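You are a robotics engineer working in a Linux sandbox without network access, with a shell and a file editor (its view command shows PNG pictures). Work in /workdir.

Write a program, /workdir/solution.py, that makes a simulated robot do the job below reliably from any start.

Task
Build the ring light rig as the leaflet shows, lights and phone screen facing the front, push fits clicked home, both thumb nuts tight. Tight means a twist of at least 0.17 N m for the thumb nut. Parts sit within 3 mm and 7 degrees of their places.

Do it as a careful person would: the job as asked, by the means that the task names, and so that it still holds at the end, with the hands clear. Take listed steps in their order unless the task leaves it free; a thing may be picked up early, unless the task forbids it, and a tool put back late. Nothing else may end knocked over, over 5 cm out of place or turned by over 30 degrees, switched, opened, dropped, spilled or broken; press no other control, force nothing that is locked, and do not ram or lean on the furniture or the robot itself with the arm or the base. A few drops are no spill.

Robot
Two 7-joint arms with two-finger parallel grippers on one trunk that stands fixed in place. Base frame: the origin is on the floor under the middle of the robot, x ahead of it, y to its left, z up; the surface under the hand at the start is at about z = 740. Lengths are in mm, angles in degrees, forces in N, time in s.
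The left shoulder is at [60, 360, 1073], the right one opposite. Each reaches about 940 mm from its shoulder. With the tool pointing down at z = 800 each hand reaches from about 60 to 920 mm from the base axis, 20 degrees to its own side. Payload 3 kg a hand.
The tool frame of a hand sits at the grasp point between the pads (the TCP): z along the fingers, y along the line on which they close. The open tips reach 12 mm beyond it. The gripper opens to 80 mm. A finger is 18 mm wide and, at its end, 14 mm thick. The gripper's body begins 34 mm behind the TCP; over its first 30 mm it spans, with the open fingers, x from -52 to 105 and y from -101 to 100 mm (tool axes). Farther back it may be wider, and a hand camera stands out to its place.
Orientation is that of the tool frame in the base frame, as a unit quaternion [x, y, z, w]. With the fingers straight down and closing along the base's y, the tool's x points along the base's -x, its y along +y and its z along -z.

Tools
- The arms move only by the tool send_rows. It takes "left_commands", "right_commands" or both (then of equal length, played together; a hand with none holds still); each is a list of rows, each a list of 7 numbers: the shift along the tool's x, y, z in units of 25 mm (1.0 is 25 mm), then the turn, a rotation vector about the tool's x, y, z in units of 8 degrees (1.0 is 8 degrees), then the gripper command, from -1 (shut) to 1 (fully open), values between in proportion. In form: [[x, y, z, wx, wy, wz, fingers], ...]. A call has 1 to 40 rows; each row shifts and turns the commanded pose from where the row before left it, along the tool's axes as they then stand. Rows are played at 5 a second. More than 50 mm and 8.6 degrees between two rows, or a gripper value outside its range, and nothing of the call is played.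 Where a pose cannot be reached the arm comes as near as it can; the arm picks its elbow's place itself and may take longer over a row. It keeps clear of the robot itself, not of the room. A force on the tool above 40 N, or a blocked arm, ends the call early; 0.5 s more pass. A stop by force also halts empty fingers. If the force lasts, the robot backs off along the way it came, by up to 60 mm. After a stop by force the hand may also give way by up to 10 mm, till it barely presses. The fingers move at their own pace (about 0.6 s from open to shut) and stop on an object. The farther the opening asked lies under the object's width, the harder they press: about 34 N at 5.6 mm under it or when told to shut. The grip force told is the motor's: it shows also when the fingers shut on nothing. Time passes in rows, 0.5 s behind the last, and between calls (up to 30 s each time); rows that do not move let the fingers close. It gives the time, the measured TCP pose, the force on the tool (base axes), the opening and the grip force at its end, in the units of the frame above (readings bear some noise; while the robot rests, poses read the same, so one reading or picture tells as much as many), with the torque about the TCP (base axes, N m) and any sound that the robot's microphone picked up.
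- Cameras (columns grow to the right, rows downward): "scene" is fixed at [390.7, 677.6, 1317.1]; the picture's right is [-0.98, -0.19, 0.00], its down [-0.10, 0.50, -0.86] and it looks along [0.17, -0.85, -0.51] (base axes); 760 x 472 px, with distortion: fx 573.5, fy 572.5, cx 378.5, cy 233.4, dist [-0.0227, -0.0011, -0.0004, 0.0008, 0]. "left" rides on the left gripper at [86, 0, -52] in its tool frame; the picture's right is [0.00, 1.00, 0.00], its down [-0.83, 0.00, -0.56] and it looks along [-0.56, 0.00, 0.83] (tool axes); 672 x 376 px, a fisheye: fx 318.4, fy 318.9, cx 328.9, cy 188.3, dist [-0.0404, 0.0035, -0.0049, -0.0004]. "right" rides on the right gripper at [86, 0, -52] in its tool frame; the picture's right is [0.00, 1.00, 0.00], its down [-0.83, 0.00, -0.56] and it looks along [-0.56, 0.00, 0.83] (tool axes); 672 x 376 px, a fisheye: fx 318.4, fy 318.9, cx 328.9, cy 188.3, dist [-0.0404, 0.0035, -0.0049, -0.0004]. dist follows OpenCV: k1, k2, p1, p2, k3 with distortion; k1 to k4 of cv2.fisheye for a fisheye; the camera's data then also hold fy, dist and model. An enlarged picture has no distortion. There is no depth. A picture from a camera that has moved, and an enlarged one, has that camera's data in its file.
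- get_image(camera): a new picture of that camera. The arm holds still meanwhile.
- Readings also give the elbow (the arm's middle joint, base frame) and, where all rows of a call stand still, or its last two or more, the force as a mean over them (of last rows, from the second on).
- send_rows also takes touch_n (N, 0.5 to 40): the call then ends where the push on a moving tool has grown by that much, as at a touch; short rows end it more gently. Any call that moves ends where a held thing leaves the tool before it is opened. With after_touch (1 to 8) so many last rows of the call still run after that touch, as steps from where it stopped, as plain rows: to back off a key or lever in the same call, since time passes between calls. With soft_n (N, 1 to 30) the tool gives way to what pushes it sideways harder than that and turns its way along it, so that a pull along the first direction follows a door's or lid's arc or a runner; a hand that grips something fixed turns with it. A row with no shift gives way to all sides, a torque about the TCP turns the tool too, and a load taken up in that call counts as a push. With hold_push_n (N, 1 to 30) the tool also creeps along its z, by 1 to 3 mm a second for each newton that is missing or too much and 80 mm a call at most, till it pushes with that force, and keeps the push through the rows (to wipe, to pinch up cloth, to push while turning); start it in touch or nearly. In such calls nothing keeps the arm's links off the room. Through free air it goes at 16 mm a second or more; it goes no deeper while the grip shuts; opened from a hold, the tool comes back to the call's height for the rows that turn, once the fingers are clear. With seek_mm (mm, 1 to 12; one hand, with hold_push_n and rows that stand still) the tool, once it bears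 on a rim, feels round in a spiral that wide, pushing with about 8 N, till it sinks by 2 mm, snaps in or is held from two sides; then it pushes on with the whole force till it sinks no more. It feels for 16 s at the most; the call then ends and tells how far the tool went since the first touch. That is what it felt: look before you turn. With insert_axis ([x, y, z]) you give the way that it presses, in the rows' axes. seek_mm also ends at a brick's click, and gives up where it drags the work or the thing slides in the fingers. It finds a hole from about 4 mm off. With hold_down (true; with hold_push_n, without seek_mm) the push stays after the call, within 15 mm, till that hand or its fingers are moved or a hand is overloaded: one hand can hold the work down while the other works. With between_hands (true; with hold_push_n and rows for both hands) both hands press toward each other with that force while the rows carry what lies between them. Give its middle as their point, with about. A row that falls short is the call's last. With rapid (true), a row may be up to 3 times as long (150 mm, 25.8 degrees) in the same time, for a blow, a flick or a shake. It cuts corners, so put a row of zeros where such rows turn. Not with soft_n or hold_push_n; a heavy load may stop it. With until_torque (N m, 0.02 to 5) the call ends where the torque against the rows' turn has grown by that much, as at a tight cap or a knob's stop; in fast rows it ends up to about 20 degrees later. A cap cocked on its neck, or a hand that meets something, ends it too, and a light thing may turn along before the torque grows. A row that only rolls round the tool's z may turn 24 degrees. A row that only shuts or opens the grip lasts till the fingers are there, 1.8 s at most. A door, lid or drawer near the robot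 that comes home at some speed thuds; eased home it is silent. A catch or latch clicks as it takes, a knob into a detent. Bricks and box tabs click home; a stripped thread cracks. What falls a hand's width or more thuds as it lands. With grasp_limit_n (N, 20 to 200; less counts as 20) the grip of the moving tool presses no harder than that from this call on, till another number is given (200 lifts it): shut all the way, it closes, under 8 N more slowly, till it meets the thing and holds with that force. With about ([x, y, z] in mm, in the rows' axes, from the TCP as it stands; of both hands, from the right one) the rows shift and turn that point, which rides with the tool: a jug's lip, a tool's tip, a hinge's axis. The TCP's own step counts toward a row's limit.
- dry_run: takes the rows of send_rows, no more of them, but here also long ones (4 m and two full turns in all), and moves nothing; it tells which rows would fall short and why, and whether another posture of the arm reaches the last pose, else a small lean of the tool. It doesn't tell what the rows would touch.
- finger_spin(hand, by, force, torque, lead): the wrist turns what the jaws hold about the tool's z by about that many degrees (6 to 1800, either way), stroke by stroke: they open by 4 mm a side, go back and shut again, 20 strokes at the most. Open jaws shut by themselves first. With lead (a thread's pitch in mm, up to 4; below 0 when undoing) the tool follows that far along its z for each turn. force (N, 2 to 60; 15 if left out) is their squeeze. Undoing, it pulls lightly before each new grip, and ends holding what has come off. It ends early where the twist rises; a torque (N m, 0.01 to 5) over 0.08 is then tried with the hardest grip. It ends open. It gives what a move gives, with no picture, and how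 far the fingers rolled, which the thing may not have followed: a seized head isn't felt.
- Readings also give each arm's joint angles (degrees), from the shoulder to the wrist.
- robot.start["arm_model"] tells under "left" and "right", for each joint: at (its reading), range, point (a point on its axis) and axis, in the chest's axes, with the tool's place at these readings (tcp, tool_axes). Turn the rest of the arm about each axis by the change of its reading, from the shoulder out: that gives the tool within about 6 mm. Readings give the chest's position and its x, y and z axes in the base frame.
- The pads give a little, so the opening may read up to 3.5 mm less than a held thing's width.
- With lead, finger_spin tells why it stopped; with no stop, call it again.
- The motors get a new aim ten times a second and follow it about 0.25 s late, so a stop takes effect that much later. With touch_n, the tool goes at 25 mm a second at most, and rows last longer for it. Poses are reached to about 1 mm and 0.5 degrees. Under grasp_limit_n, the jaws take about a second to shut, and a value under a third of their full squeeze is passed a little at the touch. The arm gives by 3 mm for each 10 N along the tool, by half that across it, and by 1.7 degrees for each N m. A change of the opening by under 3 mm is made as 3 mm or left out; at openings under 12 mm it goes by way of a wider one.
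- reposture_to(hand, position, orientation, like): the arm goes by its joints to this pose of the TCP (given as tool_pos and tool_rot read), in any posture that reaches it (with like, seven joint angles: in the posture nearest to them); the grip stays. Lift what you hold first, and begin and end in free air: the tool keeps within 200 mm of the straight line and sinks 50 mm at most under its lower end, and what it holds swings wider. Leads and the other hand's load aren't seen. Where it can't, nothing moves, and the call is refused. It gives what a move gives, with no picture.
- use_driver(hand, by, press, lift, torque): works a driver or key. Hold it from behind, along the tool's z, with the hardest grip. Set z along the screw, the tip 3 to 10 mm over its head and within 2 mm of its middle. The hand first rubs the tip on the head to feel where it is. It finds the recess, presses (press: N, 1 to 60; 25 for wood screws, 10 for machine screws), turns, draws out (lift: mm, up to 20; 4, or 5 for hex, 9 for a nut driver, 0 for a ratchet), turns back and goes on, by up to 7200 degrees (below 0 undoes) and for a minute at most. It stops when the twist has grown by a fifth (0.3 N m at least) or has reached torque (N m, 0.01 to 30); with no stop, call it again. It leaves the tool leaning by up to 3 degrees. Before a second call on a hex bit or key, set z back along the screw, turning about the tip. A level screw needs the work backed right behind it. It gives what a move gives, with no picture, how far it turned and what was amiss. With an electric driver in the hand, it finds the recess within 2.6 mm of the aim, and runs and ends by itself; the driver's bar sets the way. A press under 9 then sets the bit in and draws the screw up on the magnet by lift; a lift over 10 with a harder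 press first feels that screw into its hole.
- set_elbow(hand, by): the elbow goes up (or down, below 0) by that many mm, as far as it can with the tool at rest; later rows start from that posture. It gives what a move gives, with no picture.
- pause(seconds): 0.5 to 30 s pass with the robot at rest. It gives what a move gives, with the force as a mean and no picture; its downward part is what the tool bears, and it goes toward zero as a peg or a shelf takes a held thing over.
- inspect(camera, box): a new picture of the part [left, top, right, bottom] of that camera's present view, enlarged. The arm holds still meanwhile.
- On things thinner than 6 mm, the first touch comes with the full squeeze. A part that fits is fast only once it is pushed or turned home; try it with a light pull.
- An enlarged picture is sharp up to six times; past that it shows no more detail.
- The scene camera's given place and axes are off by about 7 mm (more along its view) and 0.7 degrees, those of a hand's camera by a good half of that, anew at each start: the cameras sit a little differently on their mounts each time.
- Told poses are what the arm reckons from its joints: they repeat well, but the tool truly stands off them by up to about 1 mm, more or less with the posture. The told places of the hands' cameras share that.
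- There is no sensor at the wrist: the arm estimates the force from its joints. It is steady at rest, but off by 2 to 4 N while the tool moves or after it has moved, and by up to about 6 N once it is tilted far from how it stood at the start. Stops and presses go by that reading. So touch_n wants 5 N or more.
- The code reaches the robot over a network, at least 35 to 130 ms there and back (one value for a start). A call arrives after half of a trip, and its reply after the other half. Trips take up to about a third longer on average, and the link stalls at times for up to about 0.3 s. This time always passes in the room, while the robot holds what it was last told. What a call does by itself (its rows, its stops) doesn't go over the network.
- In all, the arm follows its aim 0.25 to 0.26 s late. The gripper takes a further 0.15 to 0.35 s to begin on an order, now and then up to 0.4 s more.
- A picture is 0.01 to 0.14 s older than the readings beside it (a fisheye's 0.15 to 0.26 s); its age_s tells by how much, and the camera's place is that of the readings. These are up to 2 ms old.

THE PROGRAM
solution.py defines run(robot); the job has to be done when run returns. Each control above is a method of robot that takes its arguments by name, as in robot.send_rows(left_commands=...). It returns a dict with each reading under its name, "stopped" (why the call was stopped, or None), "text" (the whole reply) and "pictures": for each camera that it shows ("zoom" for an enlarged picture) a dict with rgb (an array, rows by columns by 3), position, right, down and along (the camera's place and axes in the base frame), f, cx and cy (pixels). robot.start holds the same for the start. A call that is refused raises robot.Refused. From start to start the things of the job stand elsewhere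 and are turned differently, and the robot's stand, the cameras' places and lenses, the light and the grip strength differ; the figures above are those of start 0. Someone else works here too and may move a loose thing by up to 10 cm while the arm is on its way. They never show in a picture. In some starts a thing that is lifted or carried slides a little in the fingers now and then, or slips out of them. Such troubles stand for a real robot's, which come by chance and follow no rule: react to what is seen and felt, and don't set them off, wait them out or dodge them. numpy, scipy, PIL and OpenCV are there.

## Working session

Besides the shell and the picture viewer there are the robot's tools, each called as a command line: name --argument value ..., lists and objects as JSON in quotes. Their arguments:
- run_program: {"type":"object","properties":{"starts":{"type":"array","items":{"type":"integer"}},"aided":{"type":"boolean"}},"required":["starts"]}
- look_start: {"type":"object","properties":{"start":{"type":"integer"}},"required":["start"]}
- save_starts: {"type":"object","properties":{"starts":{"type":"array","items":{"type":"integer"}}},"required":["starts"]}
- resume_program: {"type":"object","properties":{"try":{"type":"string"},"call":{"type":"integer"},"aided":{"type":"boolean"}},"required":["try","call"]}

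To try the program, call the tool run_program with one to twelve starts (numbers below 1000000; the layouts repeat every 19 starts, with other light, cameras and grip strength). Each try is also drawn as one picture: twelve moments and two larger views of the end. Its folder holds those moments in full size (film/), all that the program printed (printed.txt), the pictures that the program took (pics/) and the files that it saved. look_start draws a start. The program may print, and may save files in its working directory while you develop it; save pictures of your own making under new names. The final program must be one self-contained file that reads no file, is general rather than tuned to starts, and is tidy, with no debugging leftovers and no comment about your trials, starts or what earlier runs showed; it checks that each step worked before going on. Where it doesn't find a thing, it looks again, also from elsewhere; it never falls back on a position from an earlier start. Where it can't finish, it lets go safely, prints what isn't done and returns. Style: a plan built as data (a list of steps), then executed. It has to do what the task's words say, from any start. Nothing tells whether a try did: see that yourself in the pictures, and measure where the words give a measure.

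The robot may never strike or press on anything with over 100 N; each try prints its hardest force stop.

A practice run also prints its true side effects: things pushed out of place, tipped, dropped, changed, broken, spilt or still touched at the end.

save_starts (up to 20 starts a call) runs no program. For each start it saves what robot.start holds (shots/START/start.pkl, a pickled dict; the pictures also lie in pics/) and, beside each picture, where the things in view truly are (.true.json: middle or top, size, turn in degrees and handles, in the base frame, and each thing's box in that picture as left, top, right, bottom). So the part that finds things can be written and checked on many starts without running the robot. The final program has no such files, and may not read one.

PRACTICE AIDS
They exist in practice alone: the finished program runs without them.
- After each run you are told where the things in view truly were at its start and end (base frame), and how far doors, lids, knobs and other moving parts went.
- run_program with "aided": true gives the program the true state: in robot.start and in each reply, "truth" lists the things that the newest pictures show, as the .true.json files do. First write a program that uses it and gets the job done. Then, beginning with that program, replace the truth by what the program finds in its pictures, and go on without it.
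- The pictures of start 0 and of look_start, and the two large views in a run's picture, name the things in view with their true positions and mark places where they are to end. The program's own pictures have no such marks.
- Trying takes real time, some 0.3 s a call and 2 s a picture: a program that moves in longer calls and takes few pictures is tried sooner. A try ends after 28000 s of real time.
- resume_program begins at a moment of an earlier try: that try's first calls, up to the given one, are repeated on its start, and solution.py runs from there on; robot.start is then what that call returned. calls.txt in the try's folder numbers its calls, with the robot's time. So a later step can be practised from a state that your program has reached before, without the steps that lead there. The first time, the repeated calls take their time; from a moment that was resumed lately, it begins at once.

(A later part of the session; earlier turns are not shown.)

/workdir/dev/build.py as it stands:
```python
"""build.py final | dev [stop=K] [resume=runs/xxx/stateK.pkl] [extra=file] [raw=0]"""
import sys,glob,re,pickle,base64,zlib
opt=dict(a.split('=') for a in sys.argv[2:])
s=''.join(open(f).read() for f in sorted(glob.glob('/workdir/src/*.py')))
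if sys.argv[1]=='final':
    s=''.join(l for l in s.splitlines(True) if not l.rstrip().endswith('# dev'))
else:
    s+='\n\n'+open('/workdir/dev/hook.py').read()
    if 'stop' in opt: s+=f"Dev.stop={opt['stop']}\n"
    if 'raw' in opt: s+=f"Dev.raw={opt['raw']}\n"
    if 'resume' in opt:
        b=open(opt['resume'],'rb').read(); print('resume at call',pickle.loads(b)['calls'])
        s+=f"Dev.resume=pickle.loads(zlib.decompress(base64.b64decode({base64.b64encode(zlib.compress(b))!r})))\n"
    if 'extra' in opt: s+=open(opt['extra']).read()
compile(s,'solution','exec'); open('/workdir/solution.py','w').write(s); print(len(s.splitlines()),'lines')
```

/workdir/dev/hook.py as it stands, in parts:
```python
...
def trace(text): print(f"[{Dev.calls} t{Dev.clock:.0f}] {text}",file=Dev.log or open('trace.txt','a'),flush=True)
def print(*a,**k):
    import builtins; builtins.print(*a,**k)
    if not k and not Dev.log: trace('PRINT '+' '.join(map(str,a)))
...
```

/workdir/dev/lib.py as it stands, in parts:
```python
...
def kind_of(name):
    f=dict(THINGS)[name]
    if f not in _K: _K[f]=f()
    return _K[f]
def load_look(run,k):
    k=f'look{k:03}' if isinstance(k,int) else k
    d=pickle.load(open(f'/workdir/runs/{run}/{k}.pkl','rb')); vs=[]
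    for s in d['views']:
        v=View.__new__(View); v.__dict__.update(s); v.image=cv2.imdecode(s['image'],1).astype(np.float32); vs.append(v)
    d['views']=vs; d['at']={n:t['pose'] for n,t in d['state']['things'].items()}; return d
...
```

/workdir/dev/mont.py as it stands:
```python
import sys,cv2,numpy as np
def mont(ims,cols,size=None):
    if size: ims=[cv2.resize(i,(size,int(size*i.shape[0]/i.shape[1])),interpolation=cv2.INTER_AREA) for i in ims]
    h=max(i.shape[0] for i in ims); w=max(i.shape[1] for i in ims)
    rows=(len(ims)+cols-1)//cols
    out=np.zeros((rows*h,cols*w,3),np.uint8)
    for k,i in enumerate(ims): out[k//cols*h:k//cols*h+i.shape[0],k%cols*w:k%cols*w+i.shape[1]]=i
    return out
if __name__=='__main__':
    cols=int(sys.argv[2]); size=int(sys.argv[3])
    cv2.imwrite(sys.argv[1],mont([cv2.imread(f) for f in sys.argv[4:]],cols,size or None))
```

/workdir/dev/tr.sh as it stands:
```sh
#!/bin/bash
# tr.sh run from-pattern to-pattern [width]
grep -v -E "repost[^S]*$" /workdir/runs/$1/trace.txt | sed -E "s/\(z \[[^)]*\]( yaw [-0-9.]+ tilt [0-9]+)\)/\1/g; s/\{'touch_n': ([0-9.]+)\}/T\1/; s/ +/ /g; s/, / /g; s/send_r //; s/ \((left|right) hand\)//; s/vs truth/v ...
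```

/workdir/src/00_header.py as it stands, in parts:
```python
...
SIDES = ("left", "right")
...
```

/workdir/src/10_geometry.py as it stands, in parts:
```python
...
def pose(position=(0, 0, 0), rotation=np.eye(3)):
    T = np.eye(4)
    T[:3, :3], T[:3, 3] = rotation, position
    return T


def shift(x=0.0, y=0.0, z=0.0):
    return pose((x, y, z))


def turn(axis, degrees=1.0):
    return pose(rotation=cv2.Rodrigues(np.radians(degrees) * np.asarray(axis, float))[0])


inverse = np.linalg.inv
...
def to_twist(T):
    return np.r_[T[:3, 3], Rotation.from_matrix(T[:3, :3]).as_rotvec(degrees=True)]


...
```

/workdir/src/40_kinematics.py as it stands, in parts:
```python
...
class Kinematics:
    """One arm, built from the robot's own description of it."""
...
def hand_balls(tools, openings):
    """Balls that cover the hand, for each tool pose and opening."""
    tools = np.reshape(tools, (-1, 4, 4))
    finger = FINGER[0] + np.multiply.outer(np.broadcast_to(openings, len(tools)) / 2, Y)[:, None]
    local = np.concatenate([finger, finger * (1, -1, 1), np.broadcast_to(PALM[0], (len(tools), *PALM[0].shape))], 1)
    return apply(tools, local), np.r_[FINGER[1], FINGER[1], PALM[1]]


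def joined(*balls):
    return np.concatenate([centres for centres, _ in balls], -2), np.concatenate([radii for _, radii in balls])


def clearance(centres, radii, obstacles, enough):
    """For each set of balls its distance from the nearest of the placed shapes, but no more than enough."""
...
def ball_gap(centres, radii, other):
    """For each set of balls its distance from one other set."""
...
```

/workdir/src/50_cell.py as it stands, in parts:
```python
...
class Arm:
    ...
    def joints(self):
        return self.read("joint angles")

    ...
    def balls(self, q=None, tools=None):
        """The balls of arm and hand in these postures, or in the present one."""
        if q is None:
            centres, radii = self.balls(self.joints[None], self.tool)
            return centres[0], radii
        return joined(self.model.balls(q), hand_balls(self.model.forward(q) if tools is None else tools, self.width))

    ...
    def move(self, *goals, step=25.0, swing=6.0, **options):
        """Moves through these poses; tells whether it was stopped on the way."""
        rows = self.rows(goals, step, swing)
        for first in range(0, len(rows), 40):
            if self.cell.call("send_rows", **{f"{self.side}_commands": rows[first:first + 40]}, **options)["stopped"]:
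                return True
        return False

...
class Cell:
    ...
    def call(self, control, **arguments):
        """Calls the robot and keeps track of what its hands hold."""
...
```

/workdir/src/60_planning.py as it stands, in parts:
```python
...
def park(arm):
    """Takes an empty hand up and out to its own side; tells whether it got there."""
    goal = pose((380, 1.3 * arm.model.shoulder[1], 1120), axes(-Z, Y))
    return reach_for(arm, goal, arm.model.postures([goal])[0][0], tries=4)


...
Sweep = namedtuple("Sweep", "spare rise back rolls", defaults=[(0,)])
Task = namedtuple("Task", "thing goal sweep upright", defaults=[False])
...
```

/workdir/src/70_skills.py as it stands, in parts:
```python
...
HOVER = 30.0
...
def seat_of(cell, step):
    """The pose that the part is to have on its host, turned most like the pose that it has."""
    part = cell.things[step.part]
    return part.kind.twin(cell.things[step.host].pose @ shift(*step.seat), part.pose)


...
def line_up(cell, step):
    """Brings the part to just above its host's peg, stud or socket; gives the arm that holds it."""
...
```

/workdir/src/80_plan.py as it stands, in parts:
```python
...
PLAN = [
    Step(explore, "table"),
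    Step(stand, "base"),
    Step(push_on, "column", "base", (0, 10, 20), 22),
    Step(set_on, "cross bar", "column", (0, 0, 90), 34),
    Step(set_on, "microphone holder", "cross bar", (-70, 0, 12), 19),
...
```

```bash
cd /workdir && dev/tr.sh 014_start1 "step 7 " "" 200 | grep '^\[' | grep -v "clock:" | head -62; grep -n "finger_spin" runs/014_start1/calls.txt | head -3; sed -n 199,201p runs/014_start1/calls.txt
```

```text
[211] ===== step 7 second thumb nut (cpu 88)
[214] r 1 -> [555.3 -323.4 830.9] F[0.8 -1.0 -0.2] M[0.13 0.03 -0.02] w40.6
[216] #26 locate: second thumb nut [ 555.4 -322.4 748. ] vs [0.4 0.6 0. ] yaw -131.0 tilt 0
[217] r 4 T8.0 -> [555.1 -322.2 761.0] F[-0.3 0.6 0.1] M[-0.12 -0.05 0.05] w40.6
[218] r 1 -> [555.1 -322.3 761.0] F[-0.3 0.6 0.3] M[-0.12 -0.04 0.06] w24.4
[219] r 6 -> [554.7 -322.6 811.5] F[0.3 -0.5 -2.3] M[0.03 -0.07 -0.08] w24.4
[225] #27 measure [0.69 0.51]: second thumb nut [ 718. -289.8 919.8] vs [ 0. -0.8 0.8] yaw -108.0 tilt 0; cross bar [ 717.6 -214.6 865.8] vs [ 0.6 0.4 -0.2] yaw -108.0 tilt 0
[225] second thumb nut off [-0.5 -1.5 43.7 0.1 -0. -0. ]
[226] r 4 T8.0 -> [718.3 -288.0 907.7] F[-0.9 0.5 -0.5] M[0.05 -0.19 -0.05] w24.4
[229] #28 measure [0.66 0.47]: second thumb nut [ 718.9 -288.7 895.3] vs [ 0.9 -0.7 0.3] yaw -108.0 tilt 0; cross bar [ 717.5 -214.8 865.8] vs [ 0.5 0.2 -0.2] yaw -108.0 tilt 0
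[229] second thumb nut off [ 0.1 0.1 19.1 -0. -0.2 -0. ]
[230] r 1 T8.0 -> [718.4 -287.9 903.9] F[-0.8 0.3 -0.9] M[0.07 -0.06 -0.09] w24.4
[232] r 24 T6 -> [719.0 -289.0 895.2] F[-1.8 -2.2 -0.3] M[0.08 -0.23 -0.07] w24.4 STOP row 12: touch
[232] lowered [ 1. -0.6 6.3 -0.1 0.1 0. ]
[233] r finger {'by': 55 'lead': 1.0 'torque': 0.25} -> [719.0 -288.6 894.0] F[1.2 1.1 -0.9] M[-0.02 0.13 -0.15] w24.8 STOP the force on the tool passed its limit at 40 N (the readings are from after 
[234] r 1 -> [718.5 -289.7 895.0] F[1.3 0.0 0.9] M[0.11 0.09 -0.09] w36.6
[235] r 6 -> [719.0 -289.8 955.8] F[0.9 -1.4 -1.9] M[0.28 0.03 -0.05] w36.6
[238] #29 check [0.69 0.43]: second thumb nut [ 719.7 -290.8 879.5] vs [ 0.7 0.2 -0.5] yaw -128.0 tilt 2; cross bar [ 718.4 -215.6 866. ] vs [0.4 1.4 0. ] yaw -108.0 tilt 2
[238] second thumb nut sits [1. 0.5 3.3 0.5 2.3 0. ]
[238] ===== step 8 microphone (cpu 89)
[241] l 1 -> [420.4 -5.2 816.5] F[-1.3 0.0 0.2] M[0.12 -0.26 0.0] w38.3
[243] #30 locate: microphone [473.7 11.9 750.8] vs [ 0.7 -0.1 -0.2] yaw 21.0 tilt 90
[244] l 4 T8.0 -> [455.6 4.7 756.1] F[-2.0 -0.7 -0.1] M[0.07 -0.5 0.03] w38.3
[245] l 1 -> [455.5 4.7 756.1] F[-2.2 -0.5 -0.1] M[0.07 -0.5 0.0] w21.1
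[246] l 6 -> [456.1 4.5 805.9] F[-0.8 0.2 -1.7] M[-0.01 -0.16 -0.23] w21.1
[252] #31 measure [0.77 0.49]: microphone [ 775.2 -100. 957.8] vs [ 0.2 -0. -1.2] yaw 134.0 tilt 0; microphone holder [ 771.2 -129.9 880.1] vs [ 0.2 0.1 -1.9] yaw -108.0 tilt 2
[252] microphone off [-1.3 -7.1 54.6 -0.2 0.3 0. ]
[253] l 3 T8.0 -> [774.7 -102.2 956.1] F[-2.2 2.6 -0.8] M[-0.18 0.09 0.03] w21.1
[255] l 1 T8.0 -> [775.2 -103.7 955.9] F[-2.7 2.8 -0.7] M[-0.17 -0.01 -0.09] w21.1
[258] #32 measure [0.68 0.48]: microphone [ 779.3 -106.7 934.8] vs [ 0.3 0.3 -1.2] yaw 132.0 tilt 0; microphone holder [ 771.3 -129.9 880.3] vs [ 0.3 0.1 -1.7] yaw -108.0 tilt 2
[258] microphone off [ 0.5 0.7 31.6 0.1 -0.2 0. ]
[259] l 1 T8.0 -> [775.1 -102.9 952.6] F[-2.2 2.7 -0.3] M[0.05 0.18 0.27] w21.1
[261] l 25 T8.0 -> [775.3 -99.9 918.5] F[-1.3 5.9 5.4] M[0.02 0.07 0.25] w21.1
[261] lowered [-2.3 -1.8 -5.7 0.4 -0.1 0. ]
[262] l 17 T30 -> [778.1 -97.2 910.3] F[-0.3 14.6 15.0] M[-0.77 0.61 0.23] w21.4
[262] pushed [ -5.5 -1.3 -13.9 1. -0.9 0. ]
[263] l 1 -> [776.6 -97.5 911.8] F[-1.2 2.1 -0.5] M[-0.05 0.18 0.11] w33.3
[264] l 6 -> [740.3 -65.9 928.9] F[0.0 1.9 -0.5] M[0.02 0.22 0.03] w33.3
[267] #33 check [0.49 0.64]: microphone [ 778.9 -103.4 881. ] vs [ 1.9 1.6 -24. ] yaw 126.0 tilt 0; microphone holder [ 770.9 -128. 877.8] vs [ 0.9 1. -0.2] yaw -107.0 tilt 0
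[267] microphone sits [ -0.9 1.5 -22.2 1.5 1. -0. ]
[267] ===== step 9 foam windshield (cpu 92)
[270] l 1 -> [776.6 128.0 826.0] F[-0.4 -1.5 -0.3] M[0.07 -0.02 0.03] w53.5
[272] #34 locate: foam windshield [769.6 123.9 758.8] vs [ 0.6 -0.1 0.8] yaw -164.0 tilt 88
[273] l 4 T8.0 -> [758.7 120.3 759.3] F[-0.7 0.2 -0.2] M[-0.07 -0.07 -0.02] w53.5
[274] l 1 -> [758.9 120.8 759.0] F[-0.5 -0.4 0.5] M[0.16 0.03 0.19] w15.8
[275] l 1 -> [758.8 120.8 759.0] F[-0.5 -0.3 0.6] M[0.15 0.03 0.19] w53.1
[276] l 3 -> [776.4 127.7 826.4] F[0.1 -0.4 -1.1] M[0.16 0.19 -0.09] w53.1
[278] #35 locate: foam windshield [771.9 124.9 758.8] vs [-0.1 -0.1 0.8] yaw -164.0 tilt 88
[281] l 1 -> [778.4 127.2 826.1] F[0.4 0.3 -1.2] M[0.05 0.04 0.15] w53.1
[283] #36 locate: foam windshield [771.8 125.5 758.8] vs [-0.2 0.5 0.8] yaw -164.0 tilt 88
[284] l 4 T8.0 -> [760.8 122.7 759.3] F[-1.3 -1.0 1.2] M[0.17 -0.04 0.18] w53.1
[285] l 1 -> [761.4 122.7 760.4] F[0.9 0.0 2.9] M[0.07 0.27 -0.03] w15.8
[286] l 1 -> [761.3 122.8 759.3] F[1.4 -0.8 -0.6] M[0.13 0.34 0.13] w53.1
[287] l 3 -> [778.7 127.1 825.7] F[-1.1 -0.3 0.1] M[-0.01 -0.03 0.16] w53.1
[289] #37 locate: foam windshield [771.8 136.4 758.8] vs [-0.2 0.4 0.8] yaw 111.0 tilt 88
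[290] #38 search: foam windshield [771.4 136.3 758.8] vs [-0.6 0.3 0.8] yaw 111.0 tilt 88
[292] l 1 -> [777.8 139.0 826.5] F[1.2 -0.5 -0.9] M[0.01 0.24 -0.02] w53.1
[294] #39 locate: foam windshield [771.8 136.2 758.8] vs [-0.2 0.2 0.8] yaw 111.0 tilt 88
[295] l 4 T8.0 -> [761.6 132.7 759.3] F[-0.9 -0.3 -0.5] M[0.13 -0.07 -0.05] w53.1
[296] l 1 -> [761.6 132.9 758.9] F[-0.8 -0.4 0.3] M[-0.01 -0.04 -0.12] w15.8
[297] l 1 -> [761.7 132.9 758.9] F[-1.0 -0.4 0.4] M[-0.01 -0.06 -0.12] w53.1
[298] l 3 -> [777.4 139.0 825.9] F[-0.5 0.9 -1.9] M[-0.1 0.22 0.05] w53.1
200:200 371.4 s finger_spin
201:201 401.7 s finger_spin
202:202 431.5 s finger_spin
199 342.4 s send_rows
200 371.4 s finger_spin
201 401.7 s finger_spin
```

```bash
cd /workdir && ls pics runs/002_start0 runs/002_start0/pics runs/003_start0/pics | head -60 | tr '\n' ' '; python3 -c "
import cv2,numpy as np
a=[cv2.imread(f'runs/014_start1/look0{k}.jpg') for k in (28,29,33)]
cv2.imwrite('/tmp/o.png',cv2.resize(np.vstack(a),None,fx=.72,fy=.72,interpolation=cv2.INTER_AREA))"
```

```text
pics:  runs/002_start0: calls.txt film film.png leaf.pkl leaf.png leaf0.pkl leaf0.png leaf_scene.pkl leaf_scene.png pics printed.txt solution.py  runs/002_start0/pics: 000_left.json 000_left.png 000_right.json 000_right.png 000_scene.json 000_scene.png 001_zoom.json 001_zoom.png 004_right.json 004_right.png 005_zoom.json 005_zoom.png  runs/003_start0/pics: 000_left.json 000_left.png 000_right.json 000_right.png 000_scene.json 000_scene.png 003_right.json 003_right.png 004_zoom.json 004_zoom.png 005_zoom.json 005_zoom.png 006_zoom.json 006_zoom.png 007_zoom.json 007_zoom.png 008_zoom.json 008_zoom.png 010_zoom.json 010_zoom.png 011_zoom.json 011_zoom.png 012_zoom.json 012_zoom.png 013_zoom.json 013_zoom.png 014_zoom.json 014_zoom.png 015_zoom.json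 
```

View /tmp/o.png

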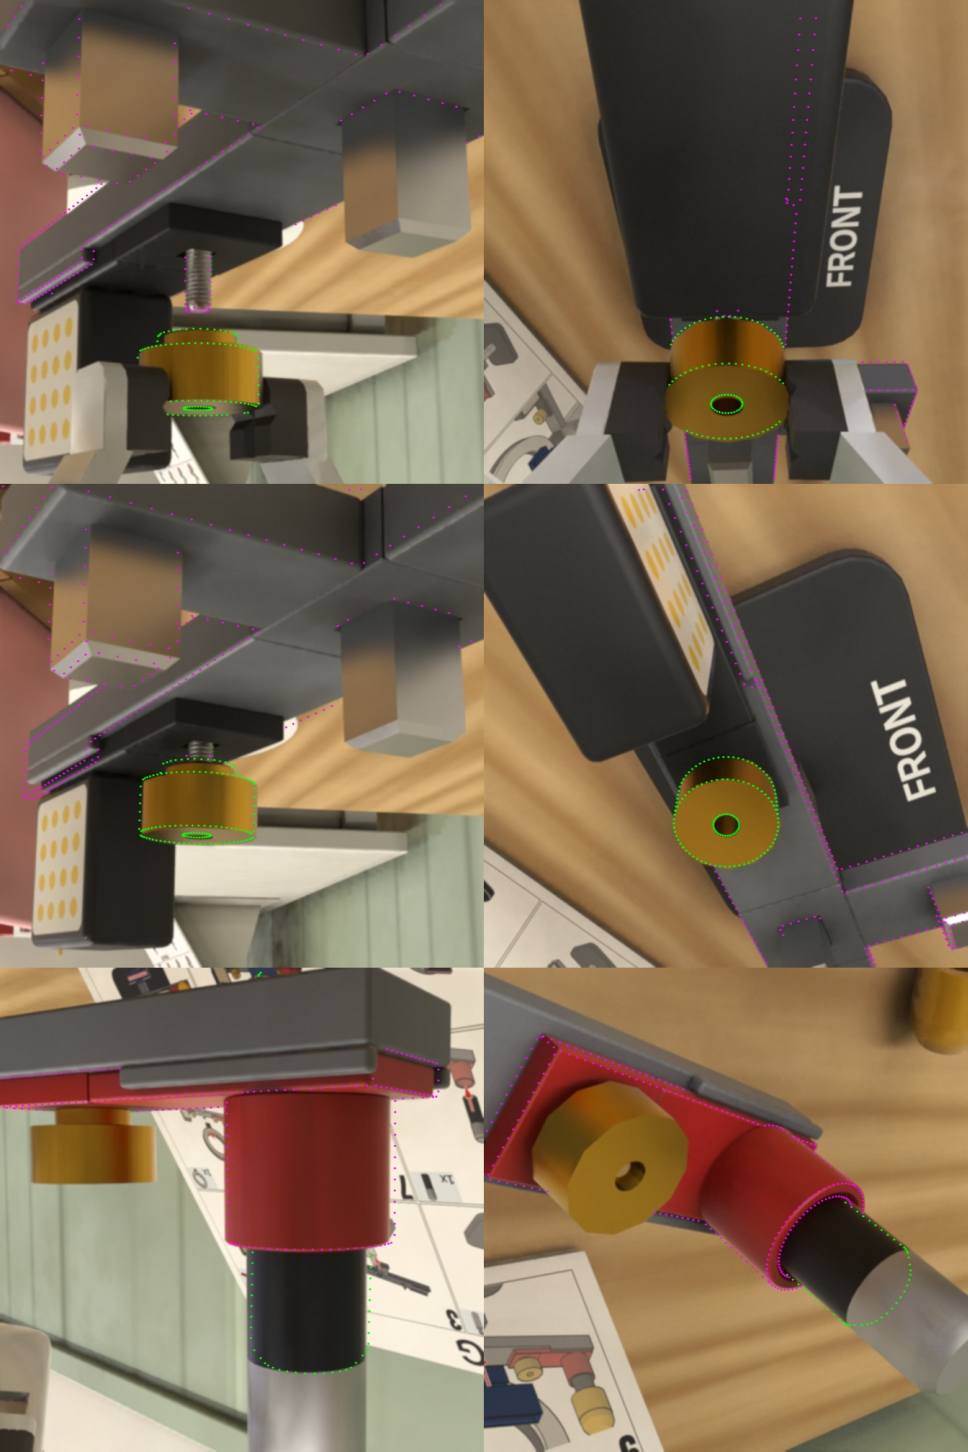

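View /workdir/runs/002_start0/leaf.png

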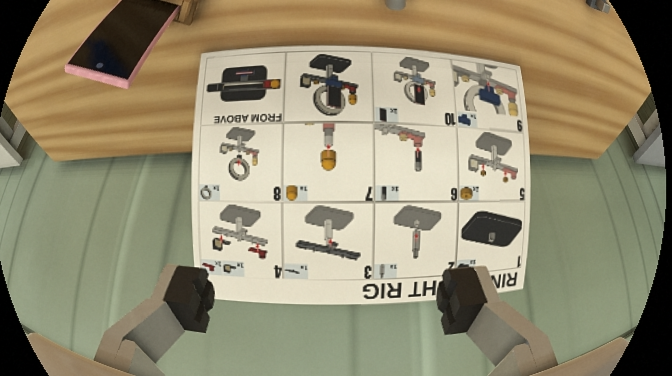

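```bash
cd /workdir/dev && cat > c6.py <<'EOF'
from lib import *
d=load_look('014_start1',28); s=d['state']; rd=s['reading']
T={h:pose(rd[h+'_tool_pos'],Rotation.from_quat(rd[h+'_tool_rot']).as_matrix()) for h in SIDES}
K={h:Kinematics(s['start'],h) for h in SIDES}
c,r=joined(K['left'].balls(np.array(rd['left_joint angles'])),hand_balls(T['left'],rd['left_grip_width']))
R=shift(z=-12.5)@T['right']; print(T['left'][:3,3],rd['right_joint angles'],K['right'].low,K['right'].high)
for roll in range(-90,91,15):
    h=hand_balls(R@turn(Z,roll),25)
    print(roll,ball_gap(*h,(c[0],r)).round(),[(n[:5],clearance(*h,[(kind_of(n).hull,P)],15).round(1)[0]) for n,P in d['at'].items() if 'second' not in n and clearance(*h,[(kind_of(n).hull,shift(z=-12.7*(n=='fill light'))@P)],15)[0]<15])
EOF
python3 c6.py; cat > x2.py <<'EOF'
def screw_on(cell, step):
    arm = line_up(cell, step); seat = seat_of(cell, step)
    arm.move(seat @ shift(z=-8) @ arm.grasp, step=1.0, touch_n=6)
    park(arm.other); arm.load=None; T0=arm.tool
    for by in (20,45,90,100,180,-90):
        r=cell.call("finger_spin", hand=arm.side, by=by, lead=1.0, torque=0.25)
        trace(f"{to_twist(inverse(T0)@arm.tool).round(1)} q7 {arm.joints[6]} { {k:v for k,v in r.items() if not k.startswith(('left','right','chest','truth','pictures','text'))} }")
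    raise SystemExit
PLAN[6]=PLAN[6]._replace(skill=screw_on)
def task_of(cell, step):
    return Task(cell.things[step.part], cell.things[step.host].pose @ shift(*step.seat),Sweep(10, step.depth + HOVER, 60, (-30,0,30)), True)
EOF
cd .. && python3 dev/build.py dev resume=runs/014_start1/state6.pkl extra=dev/x2.py
```

```text
[ 698.1 -173.4  954.3] [2.6, 30.3, 4.2, 100.6, -3.1, 49.2, -63.7] [-164.  -99. -164.    6. -164.  -33. -209.] [164.  99. 164. 174. 164. 179. 119.]
-90 [8.] [('cross', np.float64(9.1)), ('fill ', np.float64(1.2))]
-75 [21.] [('cross', np.float64(9.7)), ('fill ', np.float64(2.1))]
-60 [41.] [('cross', np.float64(9.4)), ('fill ', np.float64(4.7))]
-45 [56.] [('cross', np.float64(9.6)), ('fill ', np.float64(9.6))]
-30 [57.] [('cross', np.float64(9.0))]
-15 [56.] [('cross', np.float64(9.3))]
0 [46.] [('cross', np.float64(8.6))]
15 [25.] [('cross', np.float64(9.1))]
30 [11.] [('cross', np.float64(8.4))]
45 [8.] [('cross', np.float64(9.1)), ('fill ', np.float64(7.3))]
60 [9.] [('cross', np.float64(8.7)), ('fill ', np.float64(3.4))]
75 [10.] [('cross', np.float64(9.3)), ('fill ', np.float64(1.7))]
90 [8.] [('cross', np.float64(9.1)), ('fill ', np.float64(1.2))]
resume at call 175
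2014 lines
```

resume_program --try "014_start1" --call 175 --aided true

```text
start 1: the program ran to its end; ended at 417 s after 32 calls; force stops 0; side effects: none; picture: runs/015_start1/film.png
truly, at the start (base frame, mm): weighted base middle [706.0, -244.0, 761.0], turned 64.0 degrees; cross bar middle [702.0, -45.0, 756.0], turned 177.0 degrees; microphone holder middle [451.0, -159.0, 756.0], turned -106.0 degrees; fill light middle [499.0, 124.0, 766.0], turned -102.0 degrees; pink phone middle [676.0, -448.0, 823.0], turned -61.0 degrees; square column middle [573.0, -419.0, 802.0], turned -123.0 degrees; thumb nut middle [552.0, -213.0, 748.0], turned 33.0 degrees; thumb nut middle [555.0, -323.0, 748.0], turned -131.0 degrees; microphone middle [473.0, 12.0, 751.0], turned 21.0 degrees; foam windshield middle [769.0, 124.0, 758.0], turned -164.0 degrees; ring light middle [741.0, -602.0, 752.0], turned -90.0 degrees; phone cradle middle [515.0, -550.0, 753.0], turned -62.0 degrees; phone rest middle [676.0, -448.0, 755.0], turned -61.0 degrees
truly, at the end (base frame, mm): weighted base middle [730.0, -220.0, 761.0], turned -105.0 degrees; cross bar middle [717.0, -216.0, 866.0], turned -106.0 degrees; microphone holder middle [768.0, -127.0, 878.0], turned -107.0 degrees; fill light middle [711.0, -322.0, 888.0], turned -107.0 degrees; pink phone middle [676.0, -448.0, 823.0], turned -61.0 degrees; square column middle [740.0, -223.0, 822.0], turned -105.0 degrees; thumb nut middle [760.0, -155.0, 881.0], turned 106.0 degrees; thumb nut middle [555.0, -323.0, 748.0], turned -131.0 degrees; microphone middle [473.0, 12.0, 751.0], turned 21.0 degrees; foam windshield middle [769.0, 124.0, 758.0], turned -164.0 degrees; ring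 light middle [741.0, -602.0, 752.0], turned -90.0 degrees; phone cradle middle [515.0, -550.0, 753.0], turned -62.0 degrees; leaflet middle [995.0, -247.0, 873.0], turned -89.0 degrees; phone rest middle [676.0, -448.0, 755.0], turned -61.0 degrees
```

```bash
cd /workdir && dev/tr.sh 015_start1 "measure" "" 260 | tail -16
```

```text
[197] #24 measure [0.69 0.39]: first thumb nut [ 760. -157. 894.8] vs [ 1. 0. -0.2] yaw 95.0 tilt 1; cross bar [ 717.3 -217.5 866.2] vs [ 0.3 -0.5 0.2] yaw -106.0 tilt 3
[197] first thumb nut off [-0.5 0. 18.9 0.6 0.4 0. ]
[198] r 1 T8.0 -> [758.9 -155.4 904.6] F[1.0 -1.3 -1.8] M[0.14 0.05 0.01] w26.1
[200] r 24 T6 -> [758.8 -154.5 895.3] F[1.5 1.5 0.0] M[0.18 0.0 -0.05] w26.1 STOP row 13: touch
[202] r finger {'by': 20 'lead': 1.0 'torque': 0.25} -> [758.5 -155.3 895.0] F[-0.8 -0.2 0.5] M[0.15 -0.19 -0.1] w41.2
[202] [ 0.9 -0.1 0.3 -0.3 0.1 20.3] q7 -37.8 {'stopped': None 'clock': 353.6 'fingers rolled': 20.0 'strokes': 1}
[203] r finger {'by': 45 'lead': 1.0 'torque': 0.25} -> [758.7 -155.4 894.7] F[0.6 -1.0 -0.7] M[0.06 -0.1 0.05] w41.2
[203] [ 0.9 -0.4 0.6 0.1 0.4 65.3] q7 5.3 {'stopped': None 'clock': 360.3 'fingers rolled': 45.0 'strokes': 1}
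[204] r finger {'by': 90 'lead': 1.0 'torque': 0.25} -> [758.7 -155.4 894.9] F[0.9 -0.7 1.0] M[0.05 0.05 -0.08] w41.2
[204] [ 0.9 -0.4 0.4 -0.1 0.3 155.2] q7 89.8 {'stopped': None 'clock': 368.5 'fingers rolled': 90.0 'strokes': 2}
[205] r finger {'by': 100 'lead': 1.0 'torque': 0.25} -> [758.8 -155.7 895.2] F[0.4 -0.5 0.4] M[0.1 -0.04 0.01] w41.2
[205] [ 1.2 -0.5 0.1 -0.8 0.4 135.2] q7 71.4 {'stopped': None 'clock': 391.2 'fingers rolled': 100.0 'strokes': 2}
[206] r finger {'by': 180 'lead': 1.0 'torque': 0.25} -> [759.2 -155.0 894.5] F[1.7 -1.1 -0.7] M[0.16 0.09 -0.05] w40.9
[206] [ 0.4 -0.7 0.8 -0.1 0.4 135.3] q7 72.3 {'stopped': None 'clock': 408.6 'fingers rolled': 180.0 'strokes': 2}
[207] r finger {'by': -90 'lead': 1.0 'torque': 0.25} -> [759.5 -155.8 894.6] F[0.4 -1.5 -0.4] M[0.21 -0.01 -0.09] w41.2
[207] [ 1.1 -1.2 0.7 -0.3 0.1 45.3] q7 -11.0 {'stopped': None 'clock': 416.8 'fingers rolled': -90.0 'strokes': 2}
```

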